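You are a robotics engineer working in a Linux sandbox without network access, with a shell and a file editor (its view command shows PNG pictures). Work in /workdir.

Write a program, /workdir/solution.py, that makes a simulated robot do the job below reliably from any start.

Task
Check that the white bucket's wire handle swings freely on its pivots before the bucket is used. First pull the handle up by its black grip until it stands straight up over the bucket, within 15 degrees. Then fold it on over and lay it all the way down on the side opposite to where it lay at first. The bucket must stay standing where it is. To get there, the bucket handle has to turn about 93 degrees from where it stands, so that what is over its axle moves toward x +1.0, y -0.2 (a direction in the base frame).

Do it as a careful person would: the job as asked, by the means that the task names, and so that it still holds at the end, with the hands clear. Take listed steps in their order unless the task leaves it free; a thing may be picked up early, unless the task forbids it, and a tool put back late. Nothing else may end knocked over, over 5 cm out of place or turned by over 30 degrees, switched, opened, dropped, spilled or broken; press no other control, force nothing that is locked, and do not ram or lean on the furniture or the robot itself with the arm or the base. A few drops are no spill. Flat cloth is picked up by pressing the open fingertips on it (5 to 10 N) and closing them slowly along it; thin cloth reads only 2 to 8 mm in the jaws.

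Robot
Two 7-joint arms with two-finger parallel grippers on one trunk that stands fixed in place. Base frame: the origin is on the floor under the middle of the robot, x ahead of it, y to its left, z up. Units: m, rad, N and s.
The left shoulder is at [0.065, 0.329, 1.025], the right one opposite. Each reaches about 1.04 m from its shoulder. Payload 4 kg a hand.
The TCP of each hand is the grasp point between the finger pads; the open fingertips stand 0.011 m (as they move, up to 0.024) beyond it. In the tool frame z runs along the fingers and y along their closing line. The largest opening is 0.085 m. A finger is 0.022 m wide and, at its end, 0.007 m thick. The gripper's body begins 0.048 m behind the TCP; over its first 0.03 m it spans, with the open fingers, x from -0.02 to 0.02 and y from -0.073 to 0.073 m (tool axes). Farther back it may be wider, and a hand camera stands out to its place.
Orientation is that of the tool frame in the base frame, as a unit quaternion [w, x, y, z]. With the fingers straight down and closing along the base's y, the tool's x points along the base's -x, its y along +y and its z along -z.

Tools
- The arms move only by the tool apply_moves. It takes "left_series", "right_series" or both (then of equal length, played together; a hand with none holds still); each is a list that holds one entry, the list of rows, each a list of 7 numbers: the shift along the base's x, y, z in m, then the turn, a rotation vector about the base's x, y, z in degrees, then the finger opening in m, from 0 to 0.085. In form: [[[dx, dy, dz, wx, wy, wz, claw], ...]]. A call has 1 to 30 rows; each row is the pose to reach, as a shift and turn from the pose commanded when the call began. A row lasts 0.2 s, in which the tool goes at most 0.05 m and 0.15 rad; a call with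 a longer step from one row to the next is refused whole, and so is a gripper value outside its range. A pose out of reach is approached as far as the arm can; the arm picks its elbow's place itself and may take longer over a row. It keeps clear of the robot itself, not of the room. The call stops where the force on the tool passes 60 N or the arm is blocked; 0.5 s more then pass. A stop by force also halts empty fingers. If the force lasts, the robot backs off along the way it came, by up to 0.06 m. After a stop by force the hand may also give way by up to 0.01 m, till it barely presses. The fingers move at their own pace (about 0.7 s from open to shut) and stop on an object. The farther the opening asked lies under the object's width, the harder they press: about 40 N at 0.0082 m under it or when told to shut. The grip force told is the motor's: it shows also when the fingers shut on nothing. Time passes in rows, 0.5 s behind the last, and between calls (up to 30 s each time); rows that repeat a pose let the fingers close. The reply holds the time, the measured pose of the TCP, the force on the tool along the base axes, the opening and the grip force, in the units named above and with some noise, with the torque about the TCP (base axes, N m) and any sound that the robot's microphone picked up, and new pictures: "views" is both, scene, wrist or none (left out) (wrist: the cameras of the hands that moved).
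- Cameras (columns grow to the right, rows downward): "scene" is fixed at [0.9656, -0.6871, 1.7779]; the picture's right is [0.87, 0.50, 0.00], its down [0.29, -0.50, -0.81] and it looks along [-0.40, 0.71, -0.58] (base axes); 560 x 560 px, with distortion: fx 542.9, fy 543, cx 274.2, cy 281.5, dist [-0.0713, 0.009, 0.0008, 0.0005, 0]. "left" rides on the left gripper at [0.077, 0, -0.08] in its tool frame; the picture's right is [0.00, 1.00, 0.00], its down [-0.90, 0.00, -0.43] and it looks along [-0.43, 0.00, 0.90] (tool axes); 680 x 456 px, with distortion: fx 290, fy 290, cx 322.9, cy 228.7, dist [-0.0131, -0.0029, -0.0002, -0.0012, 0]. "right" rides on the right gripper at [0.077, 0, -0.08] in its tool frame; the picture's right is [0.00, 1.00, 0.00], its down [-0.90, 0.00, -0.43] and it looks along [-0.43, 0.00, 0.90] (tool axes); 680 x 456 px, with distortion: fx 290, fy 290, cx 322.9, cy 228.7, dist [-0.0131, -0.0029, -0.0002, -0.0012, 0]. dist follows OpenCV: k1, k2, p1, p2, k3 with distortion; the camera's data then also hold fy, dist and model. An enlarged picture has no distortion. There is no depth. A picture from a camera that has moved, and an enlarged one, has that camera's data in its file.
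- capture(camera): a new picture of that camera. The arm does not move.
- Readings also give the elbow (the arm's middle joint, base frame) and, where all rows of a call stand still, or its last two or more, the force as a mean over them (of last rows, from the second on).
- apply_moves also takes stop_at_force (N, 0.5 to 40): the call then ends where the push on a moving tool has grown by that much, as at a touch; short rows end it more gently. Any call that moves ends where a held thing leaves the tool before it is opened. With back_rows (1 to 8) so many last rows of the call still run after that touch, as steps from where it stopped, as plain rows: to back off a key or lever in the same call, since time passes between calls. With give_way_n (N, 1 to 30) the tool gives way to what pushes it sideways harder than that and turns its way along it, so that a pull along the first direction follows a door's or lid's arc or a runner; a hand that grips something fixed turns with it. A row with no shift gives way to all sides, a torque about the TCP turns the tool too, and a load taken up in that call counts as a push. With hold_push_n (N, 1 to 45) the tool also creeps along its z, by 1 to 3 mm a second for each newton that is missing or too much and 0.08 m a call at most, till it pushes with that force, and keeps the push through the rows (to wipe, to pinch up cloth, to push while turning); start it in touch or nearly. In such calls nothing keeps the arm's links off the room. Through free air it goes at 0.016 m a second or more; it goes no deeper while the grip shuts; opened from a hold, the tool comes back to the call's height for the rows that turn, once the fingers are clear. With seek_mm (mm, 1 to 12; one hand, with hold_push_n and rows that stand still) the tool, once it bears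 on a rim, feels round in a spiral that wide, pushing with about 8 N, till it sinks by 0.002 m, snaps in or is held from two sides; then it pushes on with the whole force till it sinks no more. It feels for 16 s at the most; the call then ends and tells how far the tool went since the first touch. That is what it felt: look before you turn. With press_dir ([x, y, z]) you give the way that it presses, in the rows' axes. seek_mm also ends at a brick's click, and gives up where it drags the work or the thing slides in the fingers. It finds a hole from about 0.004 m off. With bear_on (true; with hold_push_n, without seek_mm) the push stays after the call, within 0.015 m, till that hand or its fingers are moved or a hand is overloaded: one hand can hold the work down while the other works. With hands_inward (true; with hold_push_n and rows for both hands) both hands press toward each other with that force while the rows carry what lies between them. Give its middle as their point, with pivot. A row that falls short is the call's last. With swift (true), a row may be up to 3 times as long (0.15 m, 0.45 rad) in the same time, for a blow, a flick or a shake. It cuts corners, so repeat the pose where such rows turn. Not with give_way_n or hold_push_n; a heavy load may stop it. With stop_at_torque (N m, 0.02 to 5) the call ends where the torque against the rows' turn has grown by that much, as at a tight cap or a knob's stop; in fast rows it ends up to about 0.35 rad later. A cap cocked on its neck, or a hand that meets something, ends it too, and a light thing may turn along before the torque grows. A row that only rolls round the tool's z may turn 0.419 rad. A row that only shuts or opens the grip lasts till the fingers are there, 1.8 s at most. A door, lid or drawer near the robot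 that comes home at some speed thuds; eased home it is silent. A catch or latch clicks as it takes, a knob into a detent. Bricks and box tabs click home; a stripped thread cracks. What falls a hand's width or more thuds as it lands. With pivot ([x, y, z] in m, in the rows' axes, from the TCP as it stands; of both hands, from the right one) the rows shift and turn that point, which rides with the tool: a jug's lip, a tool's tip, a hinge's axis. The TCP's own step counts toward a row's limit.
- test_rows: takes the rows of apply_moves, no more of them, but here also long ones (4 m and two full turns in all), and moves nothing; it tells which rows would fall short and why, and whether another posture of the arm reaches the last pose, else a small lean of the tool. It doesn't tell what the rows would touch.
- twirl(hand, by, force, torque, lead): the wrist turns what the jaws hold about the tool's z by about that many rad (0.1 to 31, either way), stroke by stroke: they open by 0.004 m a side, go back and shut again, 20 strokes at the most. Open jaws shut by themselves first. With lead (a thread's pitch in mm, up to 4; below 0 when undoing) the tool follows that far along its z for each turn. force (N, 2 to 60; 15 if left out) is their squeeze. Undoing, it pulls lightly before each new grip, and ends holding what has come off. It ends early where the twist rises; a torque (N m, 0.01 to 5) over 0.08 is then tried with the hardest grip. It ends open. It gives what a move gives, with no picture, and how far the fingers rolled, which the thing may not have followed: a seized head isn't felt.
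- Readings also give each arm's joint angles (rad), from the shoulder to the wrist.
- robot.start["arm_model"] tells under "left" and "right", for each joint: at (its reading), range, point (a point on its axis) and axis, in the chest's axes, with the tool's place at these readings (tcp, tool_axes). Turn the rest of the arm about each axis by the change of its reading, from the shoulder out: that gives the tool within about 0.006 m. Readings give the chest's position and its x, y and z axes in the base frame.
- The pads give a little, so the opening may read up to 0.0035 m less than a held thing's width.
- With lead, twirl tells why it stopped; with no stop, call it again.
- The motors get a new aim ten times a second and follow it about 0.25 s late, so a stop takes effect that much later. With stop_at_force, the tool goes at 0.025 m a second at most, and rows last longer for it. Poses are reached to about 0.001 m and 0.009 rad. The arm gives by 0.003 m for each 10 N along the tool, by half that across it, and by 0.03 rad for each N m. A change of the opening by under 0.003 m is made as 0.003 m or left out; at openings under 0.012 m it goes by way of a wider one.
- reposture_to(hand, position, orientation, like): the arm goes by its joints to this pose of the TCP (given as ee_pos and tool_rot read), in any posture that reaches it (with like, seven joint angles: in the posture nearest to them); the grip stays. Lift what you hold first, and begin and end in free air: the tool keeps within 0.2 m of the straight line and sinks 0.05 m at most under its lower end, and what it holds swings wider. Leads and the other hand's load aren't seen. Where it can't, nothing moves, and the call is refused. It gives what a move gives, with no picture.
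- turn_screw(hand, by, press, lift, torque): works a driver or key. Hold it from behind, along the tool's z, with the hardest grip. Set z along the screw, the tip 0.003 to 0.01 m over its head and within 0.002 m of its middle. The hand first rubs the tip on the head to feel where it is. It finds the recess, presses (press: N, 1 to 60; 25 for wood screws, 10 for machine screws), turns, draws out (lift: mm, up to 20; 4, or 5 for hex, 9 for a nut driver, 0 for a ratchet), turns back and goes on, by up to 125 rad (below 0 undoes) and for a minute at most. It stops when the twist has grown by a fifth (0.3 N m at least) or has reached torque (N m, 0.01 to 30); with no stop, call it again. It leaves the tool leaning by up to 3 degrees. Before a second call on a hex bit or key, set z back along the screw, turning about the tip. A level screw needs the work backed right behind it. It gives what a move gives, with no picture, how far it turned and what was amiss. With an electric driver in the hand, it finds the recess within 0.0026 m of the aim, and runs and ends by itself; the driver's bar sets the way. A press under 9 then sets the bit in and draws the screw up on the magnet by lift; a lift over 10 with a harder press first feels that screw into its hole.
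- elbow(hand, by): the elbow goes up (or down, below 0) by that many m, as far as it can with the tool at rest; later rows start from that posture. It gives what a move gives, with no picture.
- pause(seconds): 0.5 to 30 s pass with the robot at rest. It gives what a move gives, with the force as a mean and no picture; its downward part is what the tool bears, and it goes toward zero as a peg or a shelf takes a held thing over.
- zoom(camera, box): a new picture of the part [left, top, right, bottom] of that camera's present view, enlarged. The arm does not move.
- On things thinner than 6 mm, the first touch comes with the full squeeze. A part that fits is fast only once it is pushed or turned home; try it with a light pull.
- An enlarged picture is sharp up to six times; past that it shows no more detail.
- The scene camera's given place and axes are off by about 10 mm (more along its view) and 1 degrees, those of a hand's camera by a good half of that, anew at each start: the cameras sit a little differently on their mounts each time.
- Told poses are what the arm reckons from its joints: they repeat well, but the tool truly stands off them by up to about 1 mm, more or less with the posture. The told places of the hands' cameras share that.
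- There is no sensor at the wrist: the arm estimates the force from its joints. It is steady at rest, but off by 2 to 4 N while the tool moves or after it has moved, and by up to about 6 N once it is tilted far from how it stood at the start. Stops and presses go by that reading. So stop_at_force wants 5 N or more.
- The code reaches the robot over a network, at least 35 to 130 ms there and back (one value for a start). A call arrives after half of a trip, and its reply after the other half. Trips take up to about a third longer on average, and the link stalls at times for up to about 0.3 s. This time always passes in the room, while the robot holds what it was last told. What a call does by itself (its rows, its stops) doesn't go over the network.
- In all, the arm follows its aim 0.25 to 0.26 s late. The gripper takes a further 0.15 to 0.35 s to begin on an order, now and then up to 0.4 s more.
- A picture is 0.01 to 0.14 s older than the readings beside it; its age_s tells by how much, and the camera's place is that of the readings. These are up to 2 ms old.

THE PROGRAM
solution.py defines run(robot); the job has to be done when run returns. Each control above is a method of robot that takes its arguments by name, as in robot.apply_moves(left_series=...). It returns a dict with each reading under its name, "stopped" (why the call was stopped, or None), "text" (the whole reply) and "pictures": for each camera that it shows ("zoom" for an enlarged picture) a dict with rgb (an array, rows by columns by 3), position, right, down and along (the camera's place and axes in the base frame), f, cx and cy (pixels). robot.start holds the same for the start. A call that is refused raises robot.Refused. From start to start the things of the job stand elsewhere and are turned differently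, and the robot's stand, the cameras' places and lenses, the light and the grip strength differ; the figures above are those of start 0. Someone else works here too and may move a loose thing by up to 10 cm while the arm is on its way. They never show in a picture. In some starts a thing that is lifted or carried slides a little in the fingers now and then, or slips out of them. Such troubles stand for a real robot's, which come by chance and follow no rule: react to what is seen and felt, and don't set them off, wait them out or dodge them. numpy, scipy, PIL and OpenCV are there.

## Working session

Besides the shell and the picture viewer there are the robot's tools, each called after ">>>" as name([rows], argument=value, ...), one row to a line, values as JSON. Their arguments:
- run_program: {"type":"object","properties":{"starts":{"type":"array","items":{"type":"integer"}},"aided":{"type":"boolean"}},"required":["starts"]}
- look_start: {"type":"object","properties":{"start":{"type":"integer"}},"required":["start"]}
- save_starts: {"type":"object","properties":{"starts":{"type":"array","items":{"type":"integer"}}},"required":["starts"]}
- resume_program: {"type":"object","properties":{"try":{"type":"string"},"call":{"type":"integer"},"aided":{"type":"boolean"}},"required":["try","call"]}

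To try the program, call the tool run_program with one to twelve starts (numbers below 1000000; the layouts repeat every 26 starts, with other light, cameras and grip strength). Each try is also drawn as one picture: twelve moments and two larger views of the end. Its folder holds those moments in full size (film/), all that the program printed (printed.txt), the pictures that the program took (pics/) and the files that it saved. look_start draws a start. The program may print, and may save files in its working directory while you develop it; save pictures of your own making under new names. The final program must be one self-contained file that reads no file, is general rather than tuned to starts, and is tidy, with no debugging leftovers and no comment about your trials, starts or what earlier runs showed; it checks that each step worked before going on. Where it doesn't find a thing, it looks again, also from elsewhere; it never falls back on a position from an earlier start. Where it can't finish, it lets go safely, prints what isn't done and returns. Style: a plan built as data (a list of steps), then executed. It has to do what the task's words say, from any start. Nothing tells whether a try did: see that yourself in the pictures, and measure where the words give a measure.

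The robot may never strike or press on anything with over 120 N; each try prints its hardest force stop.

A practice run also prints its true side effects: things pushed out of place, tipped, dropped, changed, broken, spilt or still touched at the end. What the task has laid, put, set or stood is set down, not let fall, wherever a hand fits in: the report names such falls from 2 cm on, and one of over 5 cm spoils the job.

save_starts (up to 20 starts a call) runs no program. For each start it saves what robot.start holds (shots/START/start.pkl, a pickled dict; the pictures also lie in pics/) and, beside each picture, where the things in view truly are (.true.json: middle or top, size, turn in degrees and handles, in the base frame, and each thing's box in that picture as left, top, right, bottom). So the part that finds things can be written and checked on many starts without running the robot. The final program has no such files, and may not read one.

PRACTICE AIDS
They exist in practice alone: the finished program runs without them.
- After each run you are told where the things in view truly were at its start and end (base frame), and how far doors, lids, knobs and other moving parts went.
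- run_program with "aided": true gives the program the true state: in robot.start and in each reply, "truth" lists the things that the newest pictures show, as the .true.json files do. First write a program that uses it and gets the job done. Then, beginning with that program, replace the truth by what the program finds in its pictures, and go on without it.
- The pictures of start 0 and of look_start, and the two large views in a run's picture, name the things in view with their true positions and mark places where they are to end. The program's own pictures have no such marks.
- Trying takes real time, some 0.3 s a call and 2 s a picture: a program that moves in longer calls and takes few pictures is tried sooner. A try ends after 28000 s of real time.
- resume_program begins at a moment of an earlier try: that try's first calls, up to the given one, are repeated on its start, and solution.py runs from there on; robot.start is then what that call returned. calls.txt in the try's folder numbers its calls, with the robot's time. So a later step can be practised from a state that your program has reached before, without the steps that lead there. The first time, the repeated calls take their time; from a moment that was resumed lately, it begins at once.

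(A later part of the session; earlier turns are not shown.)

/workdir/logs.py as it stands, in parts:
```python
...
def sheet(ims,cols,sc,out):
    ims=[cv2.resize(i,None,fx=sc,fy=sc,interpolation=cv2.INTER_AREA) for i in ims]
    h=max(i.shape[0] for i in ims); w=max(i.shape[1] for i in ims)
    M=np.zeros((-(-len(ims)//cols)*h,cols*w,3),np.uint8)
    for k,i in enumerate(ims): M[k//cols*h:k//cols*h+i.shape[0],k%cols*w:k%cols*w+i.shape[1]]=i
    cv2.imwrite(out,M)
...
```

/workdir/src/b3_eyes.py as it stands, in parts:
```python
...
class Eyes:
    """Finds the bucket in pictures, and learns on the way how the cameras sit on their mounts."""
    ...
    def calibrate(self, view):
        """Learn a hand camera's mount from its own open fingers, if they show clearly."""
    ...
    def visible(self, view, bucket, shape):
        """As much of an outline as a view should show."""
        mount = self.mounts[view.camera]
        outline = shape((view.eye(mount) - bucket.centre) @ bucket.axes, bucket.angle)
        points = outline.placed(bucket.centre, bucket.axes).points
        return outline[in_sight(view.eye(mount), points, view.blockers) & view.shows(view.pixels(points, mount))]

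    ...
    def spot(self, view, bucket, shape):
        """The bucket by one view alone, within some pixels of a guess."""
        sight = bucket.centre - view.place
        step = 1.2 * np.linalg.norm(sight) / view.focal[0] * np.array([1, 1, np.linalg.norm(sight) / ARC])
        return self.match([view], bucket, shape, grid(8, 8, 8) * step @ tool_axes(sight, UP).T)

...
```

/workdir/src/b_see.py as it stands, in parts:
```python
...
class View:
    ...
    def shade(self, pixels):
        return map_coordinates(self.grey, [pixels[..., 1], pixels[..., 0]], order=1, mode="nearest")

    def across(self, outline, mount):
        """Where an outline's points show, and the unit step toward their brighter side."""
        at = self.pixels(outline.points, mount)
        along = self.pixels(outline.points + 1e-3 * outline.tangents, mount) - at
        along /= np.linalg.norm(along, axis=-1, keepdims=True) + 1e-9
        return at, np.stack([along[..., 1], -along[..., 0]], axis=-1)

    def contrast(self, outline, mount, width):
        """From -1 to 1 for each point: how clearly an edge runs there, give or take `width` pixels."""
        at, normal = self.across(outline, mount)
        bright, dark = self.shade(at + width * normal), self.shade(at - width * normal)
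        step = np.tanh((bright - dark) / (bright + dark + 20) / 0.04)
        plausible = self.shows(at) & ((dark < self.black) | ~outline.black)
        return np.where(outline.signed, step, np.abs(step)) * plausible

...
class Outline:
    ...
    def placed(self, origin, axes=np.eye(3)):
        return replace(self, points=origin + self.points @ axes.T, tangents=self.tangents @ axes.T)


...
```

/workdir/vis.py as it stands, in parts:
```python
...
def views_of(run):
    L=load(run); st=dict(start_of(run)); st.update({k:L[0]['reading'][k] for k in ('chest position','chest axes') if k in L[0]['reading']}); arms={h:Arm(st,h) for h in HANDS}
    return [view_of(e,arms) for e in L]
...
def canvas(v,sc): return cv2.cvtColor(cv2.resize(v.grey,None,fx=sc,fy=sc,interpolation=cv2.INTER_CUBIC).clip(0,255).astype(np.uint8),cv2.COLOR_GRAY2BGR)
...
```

```bash
cd /workdir && sed -n 560,752p solution.py; cat src/x_dev.py; cat build.sh
```

```text
            step = jacobian.T @ np.linalg.solve(jacobian @ jacobian.T + 1e-4 * np.eye(6), error)
            joints = np.clip(joints + step * min(1, 0.4 / np.abs(step).max()), *self.range.T)
        return None

    def balls(self, joints):
        """Centres of the balls (of RADII) that cover the hand, forearm and upper arm."""
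        tool, points, _ = self.forward(joints)
        return np.r_[tool.place + self.HAND_BALLS[:, :3] @ tool.axes.T,
                     np.linspace(points[5], points[3], 5), np.linspace(points[3], points[1], 5)[1:]]

    def blockers(self, joints, tool, own_camera):
        """Balls (x, y, z, radius) over as much of the arm as can be in a camera's way."""
        y = tool.opening / 2 + 0.005
        fingers = np.array([ball for s in (1, -1) for ball in
                            [(0, s * y, z, 0.016) for z in np.array([-0.003, -0.019, -0.035]) + fingertip(tool.opening)]
                            + [(0, s * (y / 2 + 0.035), z, 0.028) for z in (-0.04, -0.06)]])
        fingers = np.c_[tool.place + fingers[:, :3] @ tool.axes.T, fingers[:, 3]]
        return fingers if own_camera else np.r_[fingers, np.c_[self.balls(joints), self.RADII + 0.005]]

    def follow(self, route, joints):
        """The postures along a route from a first guess; None if it can't be followed."""
        postures = []
        for goal in route:
            joints = self.solve(goal, joints)
            if joints is None or (postures and np.abs(joints - postures[-1]).max() > 1.0):
                return None
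            postures.append(joints)
        return np.array(postures)

    def ease(self, postures, bucket):
        """Up to 1: how far postures keep from joint ends, a straight wrist, bucket, counter and trunk."""
        balls = np.array([self.balls(q) for q in postures])
        off = balls - bucket.centre
        beside = np.linalg.norm(off[..., :2], axis=-1) - LIP_OUTSIDE
        room = np.hypot(np.maximum(beside, 0), np.maximum(off[..., 2] - LIP_TOP, 0)) - self.RADII
        return min(1.0, np.minimum(postures - self.range[:, 0], self.range[:, 1] - postures).min() / 0.45,
                   np.abs(postures[:, 5]).min() / 0.4, room.min() / 0.012,
                   (off[:, :10, 2] - FOOT - 0.10).min() / 0.12,
                   (np.linalg.norm(balls[..., :2], axis=-1).min() - 0.12) / 0.08)

    def easiest(self, route, bucket):
        """(ease, postures) of the best way found to follow a route; (0, None) if there is none."""
        best = 0.0, None
        wrists = [p.place - self.hand_length * p.axes[:, 2] for p in route]
        if np.linalg.norm(np.array(wrists) - self.shoulder, axis=1).max() > self.reach - 0.005:
            return best
        for swivel, roll, bend in itertools.product((0.0, -0.7, 0.7), (-1.2, 1.2), (-1.0, 1.0)):
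            postures = self.follow(route, np.array([-swivel, 0.5, swivel, 1.5, roll, bend, 0.0]))
            ease = 0.0 if postures is None else self.ease(postures, bucket)
            if ease > best[0]:
                best = ease, postures
            if ease >= 1:
                break
        return best


def choose_holds(arms, bucket):
    """The best pair of ways for carrier and helper, each with the posture that it begins in."""
    def rated(ways, cost):
        found = []
        for way in ways:
            ease, postures = arms[way.hand].easiest(way.route(bucket), bucket)
            if ease > 0.2:
                balls = np.array([arms[way.hand].balls(q) for q in postures])
                found.append((ease - cost(way), way, postures[0], balls))
        return found

    def gap(a, b):
        return (np.linalg.norm(a[:, None, :, None] - b[None, :, None], axis=-1)
                - Arm.RADII[:, None] - Arm.RADII).min()

    carries = rated([Carry(*c) for c in itertools.product(HANDS, (0, -15, 15, -30, 30, -42, 42), (26, 14), (1, -1))],
                    lambda c: (c.skew / 60) ** 2 + (26 - c.pitch) / 120)
    helps = rated([Help(*h) for h in itertools.product(HANDS, (1, -1), (48, 55), (22, 35, 50))],
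                  lambda h: (h.round_by - 48) / 60 + abs(h.slant - 35) / 200)
    pairs = []
    for (merit_a, carry, first_a, balls_a), (merit_b, help_, first_b, balls_b) in itertools.product(carries, helps):
        if carry.hand != help_.hand:
            apart = min(gap(balls_a, balls_b[:2]), gap(balls_a[-2:], balls_b))
            if apart > 0.02:
                pairs.append((merit_a + merit_b + min(apart, 0.07) / 0.1, carry, first_a, help_, first_b))
    return max(pairs, key=lambda p: p[0])[1:] if pairs else None




# ---------------------------------------------------------------- moving

# ---------------------------------------------------------------- moving

class Setback(Exception):
    """A step didn't work out."""


class Rig:
    """The robot's hands, moved by absolute poses, and its cameras."""

    def __init__(self, robot):
        self.robot, self.reading = robot, robot.start
        self.arms = {hand: Arm(robot.start, hand) for hand in HANDS}
        self.aim = {hand: self.pose(hand) for hand in HANDS}

    def pose(self, hand):
        w, x, y, z = self.reading[f"{hand}_tool_rot"]
        return Pose(np.array(self.reading[f"{hand}_ee_pos"]), Rotation.from_quat([x, y, z, w]).as_matrix(),
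                    min(OPEN, self.reading[f"{hand}_gripper_width"]))

    def holds_grip(self, hand):
        return (PINCH - 0.001 < self.reading[f"{hand}_gripper_width"] < 2 * GRIP_RADIUS + 0.004
                and self.reading[f"{hand}_finger_force"] > 0.7)

    def view(self, camera):
        blockers = [arm.blockers(np.array(self.reading[f"{hand}_joint angles"]), self.pose(hand), hand == camera)
                    for hand, arm in self.arms.items()]
        return View(camera, self.robot.capture(camera=camera)["pictures"][camera], np.concatenate(blockers),
                    self.pose(camera) if camera in HANDS else None)

    def _call(self, hand, goal, control, /, **arguments):
        """Whether the hand got there. The grip's turning in the pads can end a call as if it were lost."""
        try:
            self.reading = control(**arguments)
        except self.robot.Refused as refusal:
            raise Setback(f"the {hand} arm refused a move: {refusal}") from None
        now, stopped = replace(self.pose(hand), opening=goal.opening), self.reading["stopped"]
        missed = np.linalg.norm(now.place - goal.place)
        self.aim[hand] = now if stopped or missed > 0.006 else goal
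        if goal.opening == PINCH and not self.holds_grip(hand):
            raise Setback("the grip isn't in the fingers")
        if self.aim[hand] is now and "left the tool" not in str(stopped):
            raise Setback(f"the {hand} hand ended {missed:.3f} m off its aim ({stopped or 'out of reach'})")
        return not stopped

    def move(self, hand, *goals, step=0.02):
        """Go through the poses in straight lines, at most `step` m a row."""
        way = []
        for last, goal in zip((self.aim[hand], *goals), goals):
            twist = Rotation.from_matrix(goal.axes @ last.axes.T).as_rotvec()
            count = 1 + int(max(np.linalg.norm(goal.place - last.place) / step, np.linalg.norm(twist) / 0.1))
            way += [Pose(last.place + part * (goal.place - last.place),
                         Rotation.from_rotvec(part * twist).as_matrix() @ last.axes, goal.opening)
                    for part in np.arange(1, count + 1) / count]
        while way:
            origin, poses = self.aim[hand], way[:30]
            rows = [[*map(float, p.place - origin.place),
                     *map(float, Rotation.from_matrix(p.axes @ origin.axes.T).as_rotvec(degrees=True)),
                     float(p.opening)] for p in poses]
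            if self._call(hand, poses[-1], self.robot.apply_moves, views="none", **{f"{hand}_series": [rows]}):
                way = way[len(poses):]
            else:
                way = way[1 + np.argmin([np.linalg.norm(p.place - self.aim[hand].place) for p in poses]):]

    def swing(self, hand, goal, joints):
        """Go by the joints to a pose in free air, ending in about this posture."""
        x, y, z, w = Rotation.from_matrix(goal.axes).as_quat().tolist()
        self._call(hand, replace(goal, opening=self.aim[hand].opening), self.robot.reposture_to, hand=hand,
                   position=goal.place.tolist(), orientation=[w, x, y, z], like=joints.tolist())


# ---------------------------------------------------------------- the job

class Job:
    """The steps of the job. Each checks its result and raises Setback where that is wanting."""

    def __init__(self, robot):
        self.rig, self.eyes = Rig(robot), Eyes()
        self.lookouts = itertools.cycle(LOOKOUTS)
        self.bucket = self.carry = self.help = None
        self.views = []
        self.hands_near = []
        self.nudge = 0.0
        self.touched = self.stood_upright = self.laid_over = False

    def refine(self, *cameras):
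        """Add new pictures to those that place the bucket, provided that it hasn't been moved."""
        views, mounts = [self.rig.view(camera) for camera in cameras], self.eyes.mounts
        fitted = self.eyes.fit([(view, self.bucket) for view in self.views] +
                               [(view, self.eyes.spot(view, self.bucket, whole_outline).bucket) for view in views],
                               whole_outline)
        worst = min(self.eyes.match([view], fitted, whole_outline, width=2) for view in views)
        if worst.score < 0.55 or np.linalg.norm(fitted.centre - self.bucket.centre) > 0.008:
            self.eyes.mounts = mounts
            raise Setback("the bucket isn't where it was seen")
        self.bucket, self.views = fitted, self.views + views

    def locate(self):
        """The bucket as it stands now, and the views that show it."""
        for _ in range(2):
            views = [self.rig.view(camera) for camera in CAMERAS]
            body = self.eyes.track(views, self.bucket)
            if body.score > 0.5:
                return body.bucket, views
        raise Setback("the pictures don't show the bucket standing where it should")



# ================= development wrapper (not part of the final program)
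import pickle, time
LOG, DEV = [], dict(label="start")
ERRS = {}
_run = run


class Spy:
    def __init__(self, robot):
        self.robot, self.start, self.Refused, self.last = robot, robot.start, robot.Refused, robot.start
        self.note(robot.start)

    def note(self, got):
        for t in got.get("truth", []):
            if t["name"] == "bucket handle":
                v = np.array(t["handles"][0]) - t["pivot"]
                head = np.degrees(np.arctan2(v[1], v[0])) + (180 if t["now"] < 0 else 0)
                if abs(t["now"]) < 45:
                    head = DEV["truth"].heading
                DEV["truth"] = Bucket(np.array(t["pivot"]), head % 360, 90 - t["now"])
                DEV.setdefault("first", DEV["truth"])
            if t["name"] == "bucket":
                DEV["tilt"] = t["tilt"]

    def capture(self, camera):
        got = self.robot.capture(camera=camera)
        self.note(got)
        p = dict(got["pictures"][camera]); p["rgb"] = cv2.imencode(".png", p["rgb"])[1]
        b = DEV.get("truth", Bucket(np.zeros(3), 0))
        LOG.append(dict(label=DEV["label"], camera=camera, pic=p, reading={k: v for k, v in self.last.items() if k not in ("pictures", "arm_model")},
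                        centre=b.centre, heading=b.heading, angle=b.angle))
        return got

    def __getattr__(self, name):
        def call(**k):
            self.last = getattr(self.robot, name)(**k)
            if self.last.get("stopped"):
                print("   STOP", self.last["stopped"][:70])
            return self.last
        return call


def tell(job, what, b, extra=""):
    r = job.rig.robot.last
    text = f"{what:8s} t{r['clock']:.0f}"
    if "truth" in DEV and b is not None:
        T = DEV["truth"]
        text += " err %.1f %.1f %.1f h%.1f" % (*(1000 * (b.centre - T.centre)), (b.heading - T.heading + 180) % 360 - 180)
        text += " a %.0f/%.1f moved %.0f %.0f %.0f tilt %s" % (b.angle, T.angle, *(1000 * (T.centre - DEV["first"].centre)), DEV["tilt"])
    elif b is not None:
        text += " at %.4f %.4f %.4f h%.1f a%.0f" % (*b.centre, b.heading, b.angle)
    print(text, extra)


def wrap(cls, name, after):
    inner = getattr(cls, name)
    def outer(self, *a, **k):
        out = inner(self, *a, **k)
        after(self, out, *a)
        return out
    setattr(cls, name, outer)


SC = []
wrap(Eyes, "track", lambda s, m, *a: SC.append(m.score))
wrap(Eyes, "find_grip", lambda s, m, *a: SC.append(m.score))
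wrap(Eyes, "search", lambda s, m, *a: SC.append(m.score))
def scores():
    out = " ".join(f"{s:.2f}" for s in SC); SC.clear(); return out
wrap(Job, "locate", lambda job, b, *a: tell(job, DEV["label"][:8], b[0], scores()))
wrap(Job, "measure", lambda job, b, *a: print("   angle", b, scores()))
wrap(Job, "turn_to", lambda job, _, a: print("   pinch", a, *[job.rig.reading[job.carry.hand + k] for k in ("_gripper_width", "_finger_force")]))


def labelled(f):
    def step(job):
        DEV["label"], DEV["job"] = f.__name__, job
        f(job)
        if f.__name__ in ("survey", "approach"):
            tell(job, f.__name__, job.bucket, scores() + ("" if job.carry is None else f" {list(vars(job.carry).values())} {list(vars(job.help).values())[:4]}"))
        if f.__name__ in HOOKS:
            HOOKS[f.__name__](job)
    return step


HOOKS = {}
PLAN = [Step(n, labelled(f)) for n, f in PLAN]


def run(robot):
    try:
        _run(Spy(robot))
    finally:
        pickle.dump(LOG, open("log.pkl", "wb"))
        pickle.dump(DEV["job"].eyes.mounts, open("mounts.pkl", "wb"))
        pickle.dump({k: v for k, v in robot.start.items() if k != "pictures"}, open("start.pkl", "wb"))
#!/bin/bash
cd /workdir; cat src/a_head.py src/b_see.py src/b2_model.py src/b3_eyes.py src/c_plan.py src/d_rig.py src/e_job.py "$@" > solution.py; python -c "import ast;ast.parse(open('solution.py').read())"; wc -l solution.py
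```

```bash
cd /workdir && cat src/b3_eyes.py | sed -n 1,75p; cat >> src/x_dev.py <<'EOF'


_match = Eyes.match
def _m(self, views, bucket, shape, *a, **k):
    out = _match(self, views, bucket, shape, *a, **k)
    if shape is whole_outline and len(views) == 1 and not a and k.get("width") == 2:
        print("   whole", views[0].camera, "%.2f" % out.score)
    return out
Eyes.match = _m
EOF
./build.sh src/x_dev.py
```

```text
def grid(*counts):
    return np.array(list(itertools.product(*(range(-n, n + 1) for n in counts))), float)


class Eyes:
    """Finds the bucket in pictures, and learns on the way how the cameras sit on their mounts."""
    SPREAD = np.array([[0.012, 0.012, 0.016, 0.018, 0.018, 0.018]] + 2 * [[0.004, 0.004, 0.007, 0.007, 0.007, 0.007]])

    def __init__(self):
        self.mounts = dict(zip(CAMERAS, np.zeros((3, 6))))
        self.finger_views = {}

    def calibrate(self, view):
        """Learn a hand camera's mount from its own open fingers, if they show clearly."""
        outline, shifts = finger_outline(view), grid(16, 16, 9) * [0.001, 0.001, 0.0025]
        scores = view.contrast(outline.placed(-(shifts @ view.axes.T)[:, None]), np.zeros(6), 2).mean(axis=1)
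        if scores.max() > 0.7:
            mount = np.r_[shifts[scores.argmax()], 0, 0, 0]
            for reach in (4, 2):
                edges = view.edges(outline, mount, reach)
                mount = least_squares(lambda m: np.r_[view.misfit(outline.points, m, edges), m / self.SPREAD[1]],
                                      mount, loss="soft_l1", x_scale=1e-3).x
            self.mounts[view.camera], self.finger_views[view.camera] = mount, view

    def visible(self, view, bucket, shape):
        """As much of an outline as a view should show."""
        mount = self.mounts[view.camera]
        outline = shape((view.eye(mount) - bucket.centre) @ bucket.axes, bucket.angle)
        points = outline.placed(bucket.centre, bucket.axes).points
        return outline[in_sight(view.eye(mount), points, view.blockers) & view.shows(view.pixels(points, mount))]

    def match(self, views, bucket, shape, shifts=np.zeros((1, 3)), width=1.5):
        """The shift of the bucket that best lays an outline on the pictures' edges."""
        origins = bucket.centre + shifts[:, None]
        contrasts = np.hstack([view.contrast(self.visible(view, bucket, shape).placed(origins, bucket.axes),
                                             self.mounts[view.camera], width) for view in views])
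        scores = contrasts.sum(axis=1) / max(contrasts.shape[1], 30)
        return Match(scores.max(), replace(bucket, centre=bucket.centre + shifts[scores.argmax()]))

    def spot(self, view, bucket, shape):
        """The bucket by one view alone, within some pixels of a guess."""
        sight = bucket.centre - view.place
        step = 1.2 * np.linalg.norm(sight) / view.focal[0] * np.array([1, 1, np.linalg.norm(sight) / ARC])
        return self.match([view], bucket, shape, grid(8, 8, 8) * step @ tool_axes(sight, UP).T)

    def search(self, view, zone):
        """The likeliest bucket with its centre in a box, still without its heading."""
        mount, lines, found = self.mounts[view.camera], view.lines(), [np.empty((0, 4))]
        step = np.degrees(4 / view.focal[0])
        dips, distances = (g.ravel() for g in np.meshgrid(np.arange(8, 70, step), 0.35 * 1.04 ** np.arange(40)))
        for bearing in np.degrees(np.arctan2(view.axes[1, 2], view.axes[0, 2])) + np.arange(-45, 45, step):
            rays = np.column_stack([cos(bearing) * cos(dips), sin(bearing) * cos(dips), -sin(dips)])
            centres = view.place + distances[:, None] * rays
            centres = centres[np.all((centres > zone[0]) & (centres < zone[1]), axis=1)]
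            centres = centres[view.shows(view.pixels(centres, mount), 20)]
            if len(centres):
                outline = rough_outline(view.place - centres.mean(axis=0), FIRST_REST, step=10)
                at, normal = view.across(outline.placed(centres[:, None]), mount)
                shown = view.shows(at)
                column, row = np.where(shown[..., None], at + 0.5, 0).astype(int).T
                along = (lines[row, column].T * (normal @ [1, -1j]) ** 2).real
                found.append(np.c_[(along * shown).mean(axis=1), centres])
        found = np.concatenate(found)
        centres, matches = found[np.argsort(-found[:, 0]), 1:], []
        while len(centres) and len(matches) < 4:
            matches.append(self.spot(view, Bucket(centres[0], 0.0), rough_outline))
            centres = centres[np.linalg.norm(view.pixels(centres, mount) - view.pixels(centres[0], mount), axis=1) > 20]
        return max(matches, default=Match(0.0, None))

    def pair_up(self, view, bucket, shape, reach):
        """(view, points in the bucket's frame, the edges found near them)."""
        outline = self.visible(view, bucket, shape)
        edges = view.edges(outline.placed(bucket.centre, bucket.axes), self.mounts[view.camera], reach)
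1095 solution.py
```

>>> run_program(starts=[1043], aided=true)

```text
start 1043: the program ran to its end; ended at 210 s after 48 calls; force stops 0; side effects: none; picture: runs/029_start1043/film.png
truly, at the start (base frame, m): bucket handle middle [0.541, 0.152, 1.138], turned to 93.0 degrees (shut 93.0, open -93.0); bucket middle [0.662, 0.098, 1.032], turned -114.0 degrees
truly, at the end (base frame, m): bucket handle middle [0.541, 0.152, 1.138], turned to 93.0 degrees (shut 93.0, open -93.0); bucket middle [0.662, 0.098, 1.032], turned -114.0 degrees
truly, parts that move: bucket handle turns from 93 (shut) to -93 (open) degrees: 93 at the start, 93 to 93 on the way, 93 at the end
survey   t32 err -0.5 1.1 0.2 h-0.1 a -3/-3.0 moved 0 0 0 tilt 0 0.83 0.83 0.78 0.77 0.61
   whole left 0.50
   whole right 0.92
Could not bring the hands up to the bucket: the bucket isn't where it was seen.
Could not find the bucket and its grip: the pictures don't show the grip.
Could not find the bucket and its grip: the pictures don't show the grip.
survey   t130 err -0.1 0.6 -0.3 h-0.0 a -3/-3.0 moved 0 0 0 tilt 0 0.88 0.88 0.74 0.71 0.49 0.85 0.85 0.74 0.75 0.48 0.83 0.84 0.80 0.75 0.72 ['left', -42, 26, 1] ['right', -1, 48, 35]
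   whole left 0.50
   whole right 0.92
Could not bring the hands up to the bucket: the bucket isn't where it was seen.
Could not find the bucket and its grip: the pictures don't show the grip.
Could not find the bucket and its grip: the pictures don't show the grip.
Not done: find the bucket and its grip; bring the hands up to the bucket; take the handle by its grip; stand the handle upright; fold the handle over; pass the handle to the other hand; lay the handle down on the other side.
```

```bash
cd /workdir && cat vis.py; echo ------; cat logs.py; echo -----; cat perview.py; echo ----; cat rep.py; echo ---; cat trk.py; ls runs/029_start1043
```

```text
from logs import *
import os,time,sys,json
exec(''.join(open(f'src/{n}.py').read() for n in ('a_head','b_see','b2_model','b3_eyes','c_plan')))
np.set_printoptions(precision=2,suppress=True,linewidth=200)
def start_of(run):
    n=int(run.split('start')[-1]); return pickle.load(open(f'shots/{n%26}/start.pkl','rb'))
def view_of(e,arms):
    rd=e['reading']; bl=[]; tools={}
    for h in HANDS:
        w,x,y,z=rd[h+'_tool_rot']; tool=Pose(np.array(rd[h+'_ee_pos']),Rotation.from_quat([x,y,z,w]).as_matrix(),min(OPEN,rd[h+'_gripper_width']))
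        tools[h]=tool; bl.append(arms[h].blockers(np.array(rd[h+'_joint angles']),tool,h==e['camera']))
    v=View(e['camera'],e['pic'],np.concatenate(bl),tools.get(e['camera'])); v.label=e['label']; v.truth=Bucket(e['centre'],e['heading'],e['angle']); return v
def views_of(run):
    L=load(run); st=dict(start_of(run)); st.update({k:L[0]['reading'][k] for k in ('chest position','chest axes') if k in L[0]['reading']}); arms={h:Arm(st,h) for h in HANDS}
    return [view_of(e,arms) for e in L]
def draw(v,O,m,im,sc,col=(0,0,255)):
    at,n=v.across(O,m)
    for a,b,s in zip(at,n,O.signed):
        if not v.shows(a): continue
        p=(a+.5)*sc-.5
        cv2.circle(im,tuple(np.round(p).astype(int)),1,col,-1)
        if s: cv2.line(im,tuple(np.round(p+b*4).astype(int)),tuple(np.round(p+b*9).astype(int)),(0,200,0),1)
def canvas(v,sc): return cv2.cvtColor(cv2.resize(v.grey,None,fx=sc,fy=sc,interpolation=cv2.INTER_CUBIC).clip(0,255).astype(np.uint8),cv2.COLOR_GRAY2BGR)
def overlay(eyes,v,b,sc=1):
    im=canvas(v,sc); draw(v,eyes.visible(v,b,whole_outline).placed(b.centre,b.axes),eyes.mounts[v.camera],im,sc); cv2.putText(im,v.label+' '+v.camera,(5,22),0,0.7,(0,255,255),2); return im
def refit(r):
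    """replay survey+approach on a dev log"""
    V=views_of(r); eyes=Eyes()
    if os.path.exists(r+'/fit2.pkl'):
        ce,h,eyes.mounts=pickle.load(open(r+'/fit2.pkl','rb')); return V,eyes,Bucket(ce,h)
    for v in V:
        if v.label in('learn_mounts','raised'): eyes.calibrate(v)
    look=[v for v in V if v.label in('survey','look')][-3:]
    b=eyes.fit([(v,eyes.search(v,WORK_ZONE).bucket) for v in look],rough_outline); b=replace(b,heading=V[0].truth.heading); b=eyes.fit([(v,b) for v in look],whole_outline)
    for v in V:
        if v.label in('approach','parked','waiting') and v.camera!='scene':
            b=eyes.fit([(u,b) for u in look]+[(v,eyes.spot(v,b,whole_outline).bucket)],whole_outline); look.append(v)
    pickle.dump((b.centre,b.heading,eyes.mounts),open(r+'/fit2.pkl','wb')); return V,eyes,b
------
import pickle,cv2,numpy as np,glob
def load(run):
    L=pickle.load(open(run+'/log.pkl','rb'))
    for e in L: e['pic']['rgb']=cv2.imdecode(e['pic']['rgb'],1)
    return L
def sheet(ims,cols,sc,out):
    ims=[cv2.resize(i,None,fx=sc,fy=sc,interpolation=cv2.INTER_AREA) for i in ims]
    h=max(i.shape[0] for i in ims); w=max(i.shape[1] for i in ims)
    M=np.zeros((-(-len(ims)//cols)*h,cols*w,3),np.uint8)
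    for k,i in enumerate(ims): M[k//cols*h:k//cols*h+i.shape[0],k%cols*w:k%cols*w+i.shape[1]]=i
    cv2.imwrite(out,M)
def bgr(e,text=None):
    im=e['pic']['rgb'][:,:,::-1].copy(); cv2.putText(im,text or e['label']+' '+e['camera'],(5,22),0,0.7,(0,255,255),2); return im
-----
exec(open('vis.py').read())
for r in sys.argv[1:]:
  V=views_of('runs/'+r); eyes=Eyes(); T=V[0].truth; L=load('runs/'+r)
  for v in V[:2]: eyes.calibrate(v)
  print(r,T.centre,{k:m*1000 for k,m in eyes.mounts.items()})
  for v,e in list(zip(V,L))[3:10]:
    if v.camera=='scene': continue
    m=eyes.mounts[v.camera]; b=eyes.spot(v,T,whole_outline).bucket
    for reach in (3,2,2):
        _,p,ed=eyes.pair_up(v,b,whole_outline,reach)
        x=least_squares(lambda x: v.misfit(b.centre+x+p@b.axes.T,m,ed),np.zeros(3),loss='soft_l1',x_scale=1e-3); b=replace(b,centre=b.centre+x.x)
    d=b.centre-T.centre; s=unit(T.centre-v.place)
    # fingers in this view
    fo=finger_outline(v); fe=v.edges(fo,m,3); y=least_squares(lambda y: v.misfit(fo.points,m+np.r_[y,0,0,0],fe),np.zeros(3),loss='soft_l1',x_scale=1e-3).x
    print('  ',v.label,v.camera,'age',e['pic']['age_s'],'dist %.3f'%np.linalg.norm(T.centre-v.place),'err',d*1000,'along %.1f'%(d@s*1000),'cam',d@v.axes*1000,'cost %.0f n %d'%(x.cost,len(p)),'fing',y*1000, np.array(e['reading'][v.camera+'_joint angles']))
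----
exec(open('vis.py').read())
r='runs/'+sys.argv[1]
V=views_of(r); eyes=Eyes(); T=V[0].truth
def err(b): return np.r_[1000*(b.centre-T.centre),(b.heading-T.heading+180)%360-180]
for v in V[:2]:
    eyes.calibrate(v); print(v.camera, v.camera in eyes.finger_views, eyes.mounts[v.camera]*1000)
look=[v for v in V if v.label=='survey'][1:4]
b=eyes.fit([(v,eyes.search(v,WORK_ZONE).bucket) for v in look],rough_outline); print(err(b)); b=replace(b,heading=T.heading); b=eyes.fit([(v,b) for v in look],whole_outline); print(err(b))
ap=[v for v in V if v.label=='approach'][:4]
for g in (ap[:2],ap[2:3],ap[3:]):
    sp=[(v,eyes.spot(v,b,whole_outline)) for v in g]
    print('  spot',[(v.camera,round(m.score,2),err(m.bucket)) for v,m in sp])
    b=eyes.fit([(u,b) for u in look]+[(v,m.bucket) for v,m in sp],whole_outline); look+=g; print(err(b),[round(eyes.match([v],b,whole_outline,width=2).score,2) for v in look]); print('    ',{k:m*1000 for k,m in eyes.mounts.items()})
sheet([overlay(eyes,v,b,1) for v in look],3,1,'pics/ov.png')
---
exec(open('vis.py').read())
r='runs/'+sys.argv[1]; V=views_of(r); eyes=Eyes(); T=V[0].truth
for v in V[:2]: eyes.calibrate(v)
look=[v for v in V if v.label=='survey'][1:4]
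b=eyes.fit([(v,eyes.spot(v,T,rough_outline).bucket) for v in look],rough_outline); b=replace(b,heading=T.heading); b=eyes.fit([(v,b) for v in look],whole_outline)
ap=[v for v in V if v.label=='approach'][:4]
for g in (ap[:2],ap[2:3],ap[3:]):
    b=eyes.fit([(u,b) for u in look]+[(v,eyes.spot(v,b,whole_outline).bucket) for v in g],whole_outline); look+=g
vs=[v for v in V if v.label=='take_grip'][:6]; ims=[]
for g in (vs[:3],vs[3:]):
    m=eyes.track(g,replace(b,angle=g[0].truth.angle)); print(m.score,[(v.camera,len(eyes.visible(v,m.bucket,body_outline).points),round(float(eyes.match([v],m.bucket,body_outline).score),2),round(float(eyes.match([v],m.bucket,body_outline,width=2.5).score),2)) for v in g])
    ims+=[overlay(eyes,v,m.bucket) for v in g]
sheet(ims,3,1,'pics/ov.png')
calls.txt
film
film.png
log.pkl
mounts.pkl
pics
printed.txt
solution.py
start.pkl
```

```bash
cd /workdir && cat > diag.py <<'EOF'
exec(open('vis.py').read())
r='runs/'+sys.argv[1]; V=views_of(r); eyes=Eyes(); T=V[0].truth
for v in V[:2]: eyes.calibrate(v)
print([(i,v.label,v.camera) for i,v in enumerate(V)])
ims=[]
for i in map(int,sys.argv[2:]):
    v=V[i]; b=eyes.spot(v,T,whole_outline).bucket
    m=eyes.mounts[v.camera]
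    O=eyes.visible(v,b,whole_outline).placed(b.centre,b.axes); c=v.contrast(O,m,2); at,n=v.across(O,m)
    br,dk=v.shade(at+2*n),v.shade(at-2*n)
    print(i,v.camera,'black %.0f'%v.black,'body %.2f (%d)'%(c[~O.black].mean(),(~O.black).sum()),'grip %.2f (%d)'%(c[O.black].mean(),O.black.sum()))
    print('   dark',dk[O.black].round().astype(int)); print('   brig',br[O.black].round().astype(int))
    sc=2; im=canvas(v,sc)
    for a,s in zip(at,c):
        cv2.circle(im,tuple(np.round((a+.5)*sc-.5).astype(int)),2,(0,255,0) if s>.5 else (0,0,255) if s<-.2 else (0,255,255),-1)
    lo=np.maximum(0,(at.min(0)-25)*sc).astype(int); hi=((at.max(0)+25)*sc).astype(int); im=im[lo[1]:hi[1],lo[0]:hi[0]]
    f=600/max(im.shape[:2]); ims.append(cv2.resize(im,None,fx=f,fy=f,interpolation=cv2.INTER_AREA))
sheet(ims,3,1,'pics/ov.png')
EOF
python diag.py 029_start1043 3 4 5 6 7 10
```

```text
[(0, 'learn_mounts', 'left'), (1, 'learn_mounts', 'right'), (2, 'survey', 'scene'), (3, 'survey', 'scene'), (4, 'survey', 'left'), (5, 'survey', 'right'), (6, 'approach', 'left'), (7, 'approach', 'right'), (8, 'survey', 'scene'), (9, 'survey', 'scene'), (10, 'survey', 'left'), (11, 'survey', 'right'), (12, 'survey', 'scene'), (13, 'survey', 'scene'), (14, 'survey', 'left'), (15, 'survey', 'right'), (16, 'survey', 'scene'), (17, 'survey', 'scene'), (18, 'survey', 'left'), (19, 'survey', 'right'), (20, 'approach', 'left'), (21, 'approach', 'right'), (22, 'survey', 'scene'), (23, 'survey', 'scene'), (24, 'survey', 'left'), (25, 'survey', 'right'), (26, 'survey', 'scene'), (27, 'survey', 'scene'), (28, 'survey', 'left'), (29, 'survey', 'right')]
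3 scene black 111 body 0.83 (109) grip 0.31 (26)
   dark [175 147 145 158 177 174 175 187 176 175 166 156 137 126 103  83  69  62  65  59  42  41  54 139 210 148]
   brig [ 87 153 143 137 136 142 138 142 143 146 143 136 144 137 133 138 132 137 142 118  51  54  55  94 200 168]
4 left black 121 body 0.93 (113) grip 0.58 (48)
   dark [110 114 131 127 128 130 131 131 129 128 125 126 126 126 129 130 128 128 127 126 126 125 113 100  81  71  70  77  78  77  76  73  71  68  66  66  73 106  78  65  66  67  71  76  91 100 113 100]
   brig [184 194 189 183 190 221 228 229 227 226 223 224 224 224 224 218 221 221 224 225 225 228 225 191 190 180 146 137 121 108  99  97  95 101 120 127 161 215 186 131 120 109 102 113 172 216 228 217]
5 right black 106 body 0.88 (121) grip 0.94 (34)
   dark [104 131 155  75  52  48  49  58  77  81  77  64  49  50  57  67  85  92  94  88  81  80  80  81  81  81  80  77  78  80  81  83  92 102]
   brig [199 199 200 231 210 176 152 146 148 154 167 184 185 183 183 186 191 195 198 197 196 196 196 197 198 200 201 200 200 199 199 198 199 201]
6 left black 108 body 0.91 (53) grip 0.42 (39)
   dark [ 84  97 112 115 117 118 120 123 125 127 131 126 126 126 127 126 124 125 121 119  90  64  58  61  64  54  59  65  74  72  66  58  60  55  78  67  63  59  68]
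   brig [ 87  90  89  88  90  87  86  82  87  79  81  79  82  82  84  82  80  78  76  76  78  73  65  79 104 136 102 216 232 233 231 206 175 159 240 216 165 105  81]
7 right black 98 body 0.91 (69) grip nan (0)
   dark []
   brig []
10 left black 127 body 0.81 (108) grip 0.71 (48)
   dark [ 88 113 148 145 143 145 141 138 139 138 133 136 134 129 129 127 126 121 121 120 120 119 120 116 106  91  99  96  87  79  76  72  69  70  73  73  78 111  86  79  76  71  71  77  80  84  89  84]
   brig [186 172 216 224 242 243 239 240 243 239 238 243 241 241 241 241 240 236 237 237 238 239 243 250 249 242 190 240 221 207 192 180 180 192 205 214 223 246 244 232 217 209 207 208 217 229 240 210]/workdir/diag.py:11: RuntimeWarning: Mean of empty slice.
  print(i,v.camera,'black %.0f'%v.black,'body %.2f (%d)'%(c[~O.black].mean(),(~O.black).sum()),'grip %.2f (%d)'%(c[O.black].mean(),O.black.sum()))
numpy/_core/_methods.py:144: RuntimeWarning: invalid value encountered in divide
  ret = ret.dtype.type(ret / rcount)
```

View /workdir/pics/ov.png

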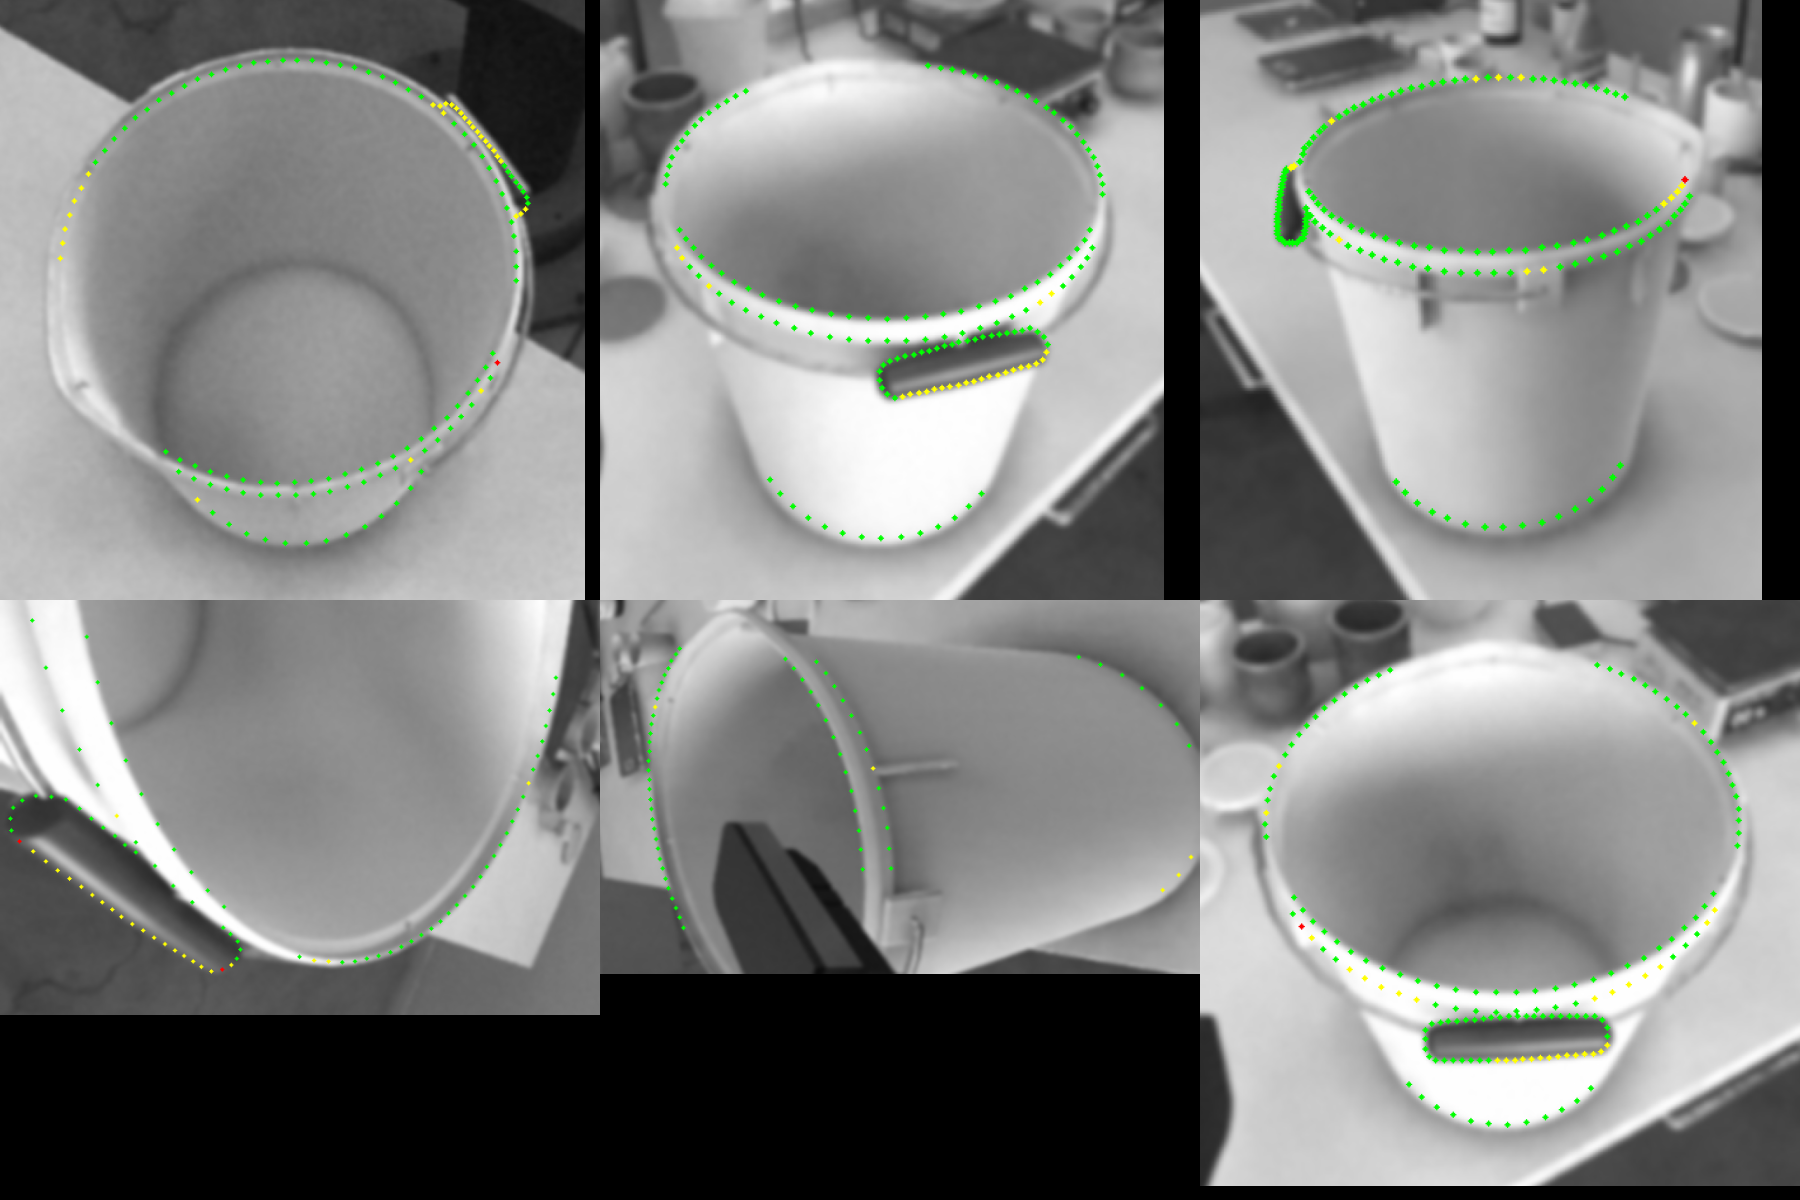

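```bash
cd /workdir && ls runs/*/log.pkl | tr '\n' ' '; nproc; cat refit_all.py; for r in runs/028*; do echo $r $(ls $r/pics | wc -l); done; cat runs/028_start1040/pics/$(ls runs/028_start1040/pics | grep json | sed -n 5p); ls runs/028_start1040/pics | head -20
```

```text
runs/014_start0/log.pkl runs/014_start1/log.pkl runs/015_start0/log.pkl runs/015_start1/log.pkl runs/016_start10/log.pkl runs/016_start12/log.pkl runs/016_start13/log.pkl runs/016_start14/log.pkl runs/016_start17/log.pkl runs/016_start18/log.pkl runs/016_start19/log.pkl runs/016_start2/log.pkl runs/016_start3/log.pkl runs/016_start5/log.pkl runs/016_start6/log.pkl runs/016_start7/log.pkl runs/017_start0/log.pkl runs/017_start17/log.pkl runs/018_start14/log.pkl runs/018_start15/log.pkl runs/018_start18/log.pkl runs/018_start19/log.pkl runs/018_start20/log.pkl runs/018_start23/log.pkl runs/018_start3/log.pkl runs/018_start7/log.pkl runs/019_start0/log.pkl runs/019_start1/log.pkl runs/019_start14/log.pkl runs/019_start18/log.pkl runs/019_start19/log.pkl runs/019_start2/log.pkl runs/019_start3/log.pkl runs/019_start4/log.pkl runs/020_start0/log.pkl runs/020_start14/log.pkl runs/020_start15/log.pkl runs/020_start18/log.pkl runs/020_start19/log.pkl runs/020_start2/log.pkl runs/020_start3/log.pkl runs/020_start4/log.pkl runs/021_start11/log.pkl runs/021_start12/log.pkl runs/021_start16/log.pkl runs/021_start21/log.pkl runs/021_start22/log.pkl runs/021_start24/log.pkl runs/021_start25/log.pkl runs/021_start5/log.pkl runs/021_start6/log.pkl runs/021_start8/log.pkl runs/021_start9/log.pkl runs/022_start17/log.pkl runs/022_start3/log.pkl runs/023_start10/log.pkl runs/023_start11/log.pkl runs/023_start13/log.pkl runs/023_start19/log.pkl runs/023_start22/log.pkl runs/023_start24/log.pkl runs/023_start3/log.pkl runs/023_start6/log.pkl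 runs/023_start8/log.pkl runs/023_start9/log.pkl runs/024_start13/log.pkl runs/024_start8/log.pkl runs/025_start10/log.pkl runs/025_start11/log.pkl runs/025_start19/log.pkl runs/025_start22/log.pkl runs/025_start24/log.pkl runs/025_start3/log.pkl runs/025_start6/log.pkl runs/025_start9/log.pkl runs/026_start22/log.pkl runs/026_start3/log.pkl runs/029_start1043/log.pkl 2
exec(open('vis.py').read())
from multiprocessing import Pool
def one(r):
    V=views_of(r); eyes=Eyes(); T=V[0].truth
    def err(b): return np.r_[1000*(b.centre-T.centre),(b.heading-T.heading+180)%360-180]
    for v in V[:2]: eyes.calibrate(v)
    look=[v for v in V if v.label=='survey'][1:4]
    b=eyes.fit([(v,eyes.spot(v,T,rough_outline).bucket) for v in look],rough_outline); b=replace(b,heading=T.heading); b=eyes.fit([(v,b) for v in look],whole_outline); e0=err(b)
    ap=[v for v in V if v.label=='approach'][:4]; worst=1
    for g in (ap[:2],ap[2:3],ap[3:]):
        b=eyes.fit([(u,b) for u in look]+[(v,eyes.spot(v,b,whole_outline).bucket) for v in g],whole_outline); look+=g
        worst=min(worst,*[eyes.match([v],b,whole_outline,width=2).score for v in g])
    return r,len(eyes.finger_views),e0,err(b),round(float(worst),2)
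rs=[r for r in sorted(sum([glob.glob(f'runs/{p}_*') for p in sys.argv[1:]],[])) if r!='runs/021_start5']
with Pool(2) as p: R=p.map(one,rs)
for x in R: print(*x)
print('rms',np.sqrt(np.mean(np.array([x[3] for x in R])**2,axis=0)))
runs/028_start1040 62
runs/028_start1041 62
runs/028_start1042 62
runs/028_start1043 66
runs/028_start1044 62
runs/028_start1045 62
runs/028_start1046 62
runs/028_start1047 62
runs/028_start1048 62
runs/028_start1049 62
runs/028_start1050 62
runs/028_start1051 62
{"position": [0.2775, -0.3367, 1.3195], "right": [-0.0007, 1.0, -0.0016], "down": [0.9014, 0.0013, 0.4329], "along": [0.4329, -0.0011, -0.9014], "f": 290.0, "cx": 322.9, "cy": 228.7, "fy": 290.0, "dist": [-0.0131, -0.0029, -0.0002, -0.0012, 0], "model": "radial", "age_s": 0.028}000_left.json
000_left.png
000_right.json
000_right.png
000_scene.json
000_scene.png
002_left.json
002_left.png
004_right.json
004_right.png
005_scene.json
005_scene.png
010_scene.json
010_scene.png
011_left.json
011_left.png
012_right.json
012_right.png
017_left.json
017_left.png
```

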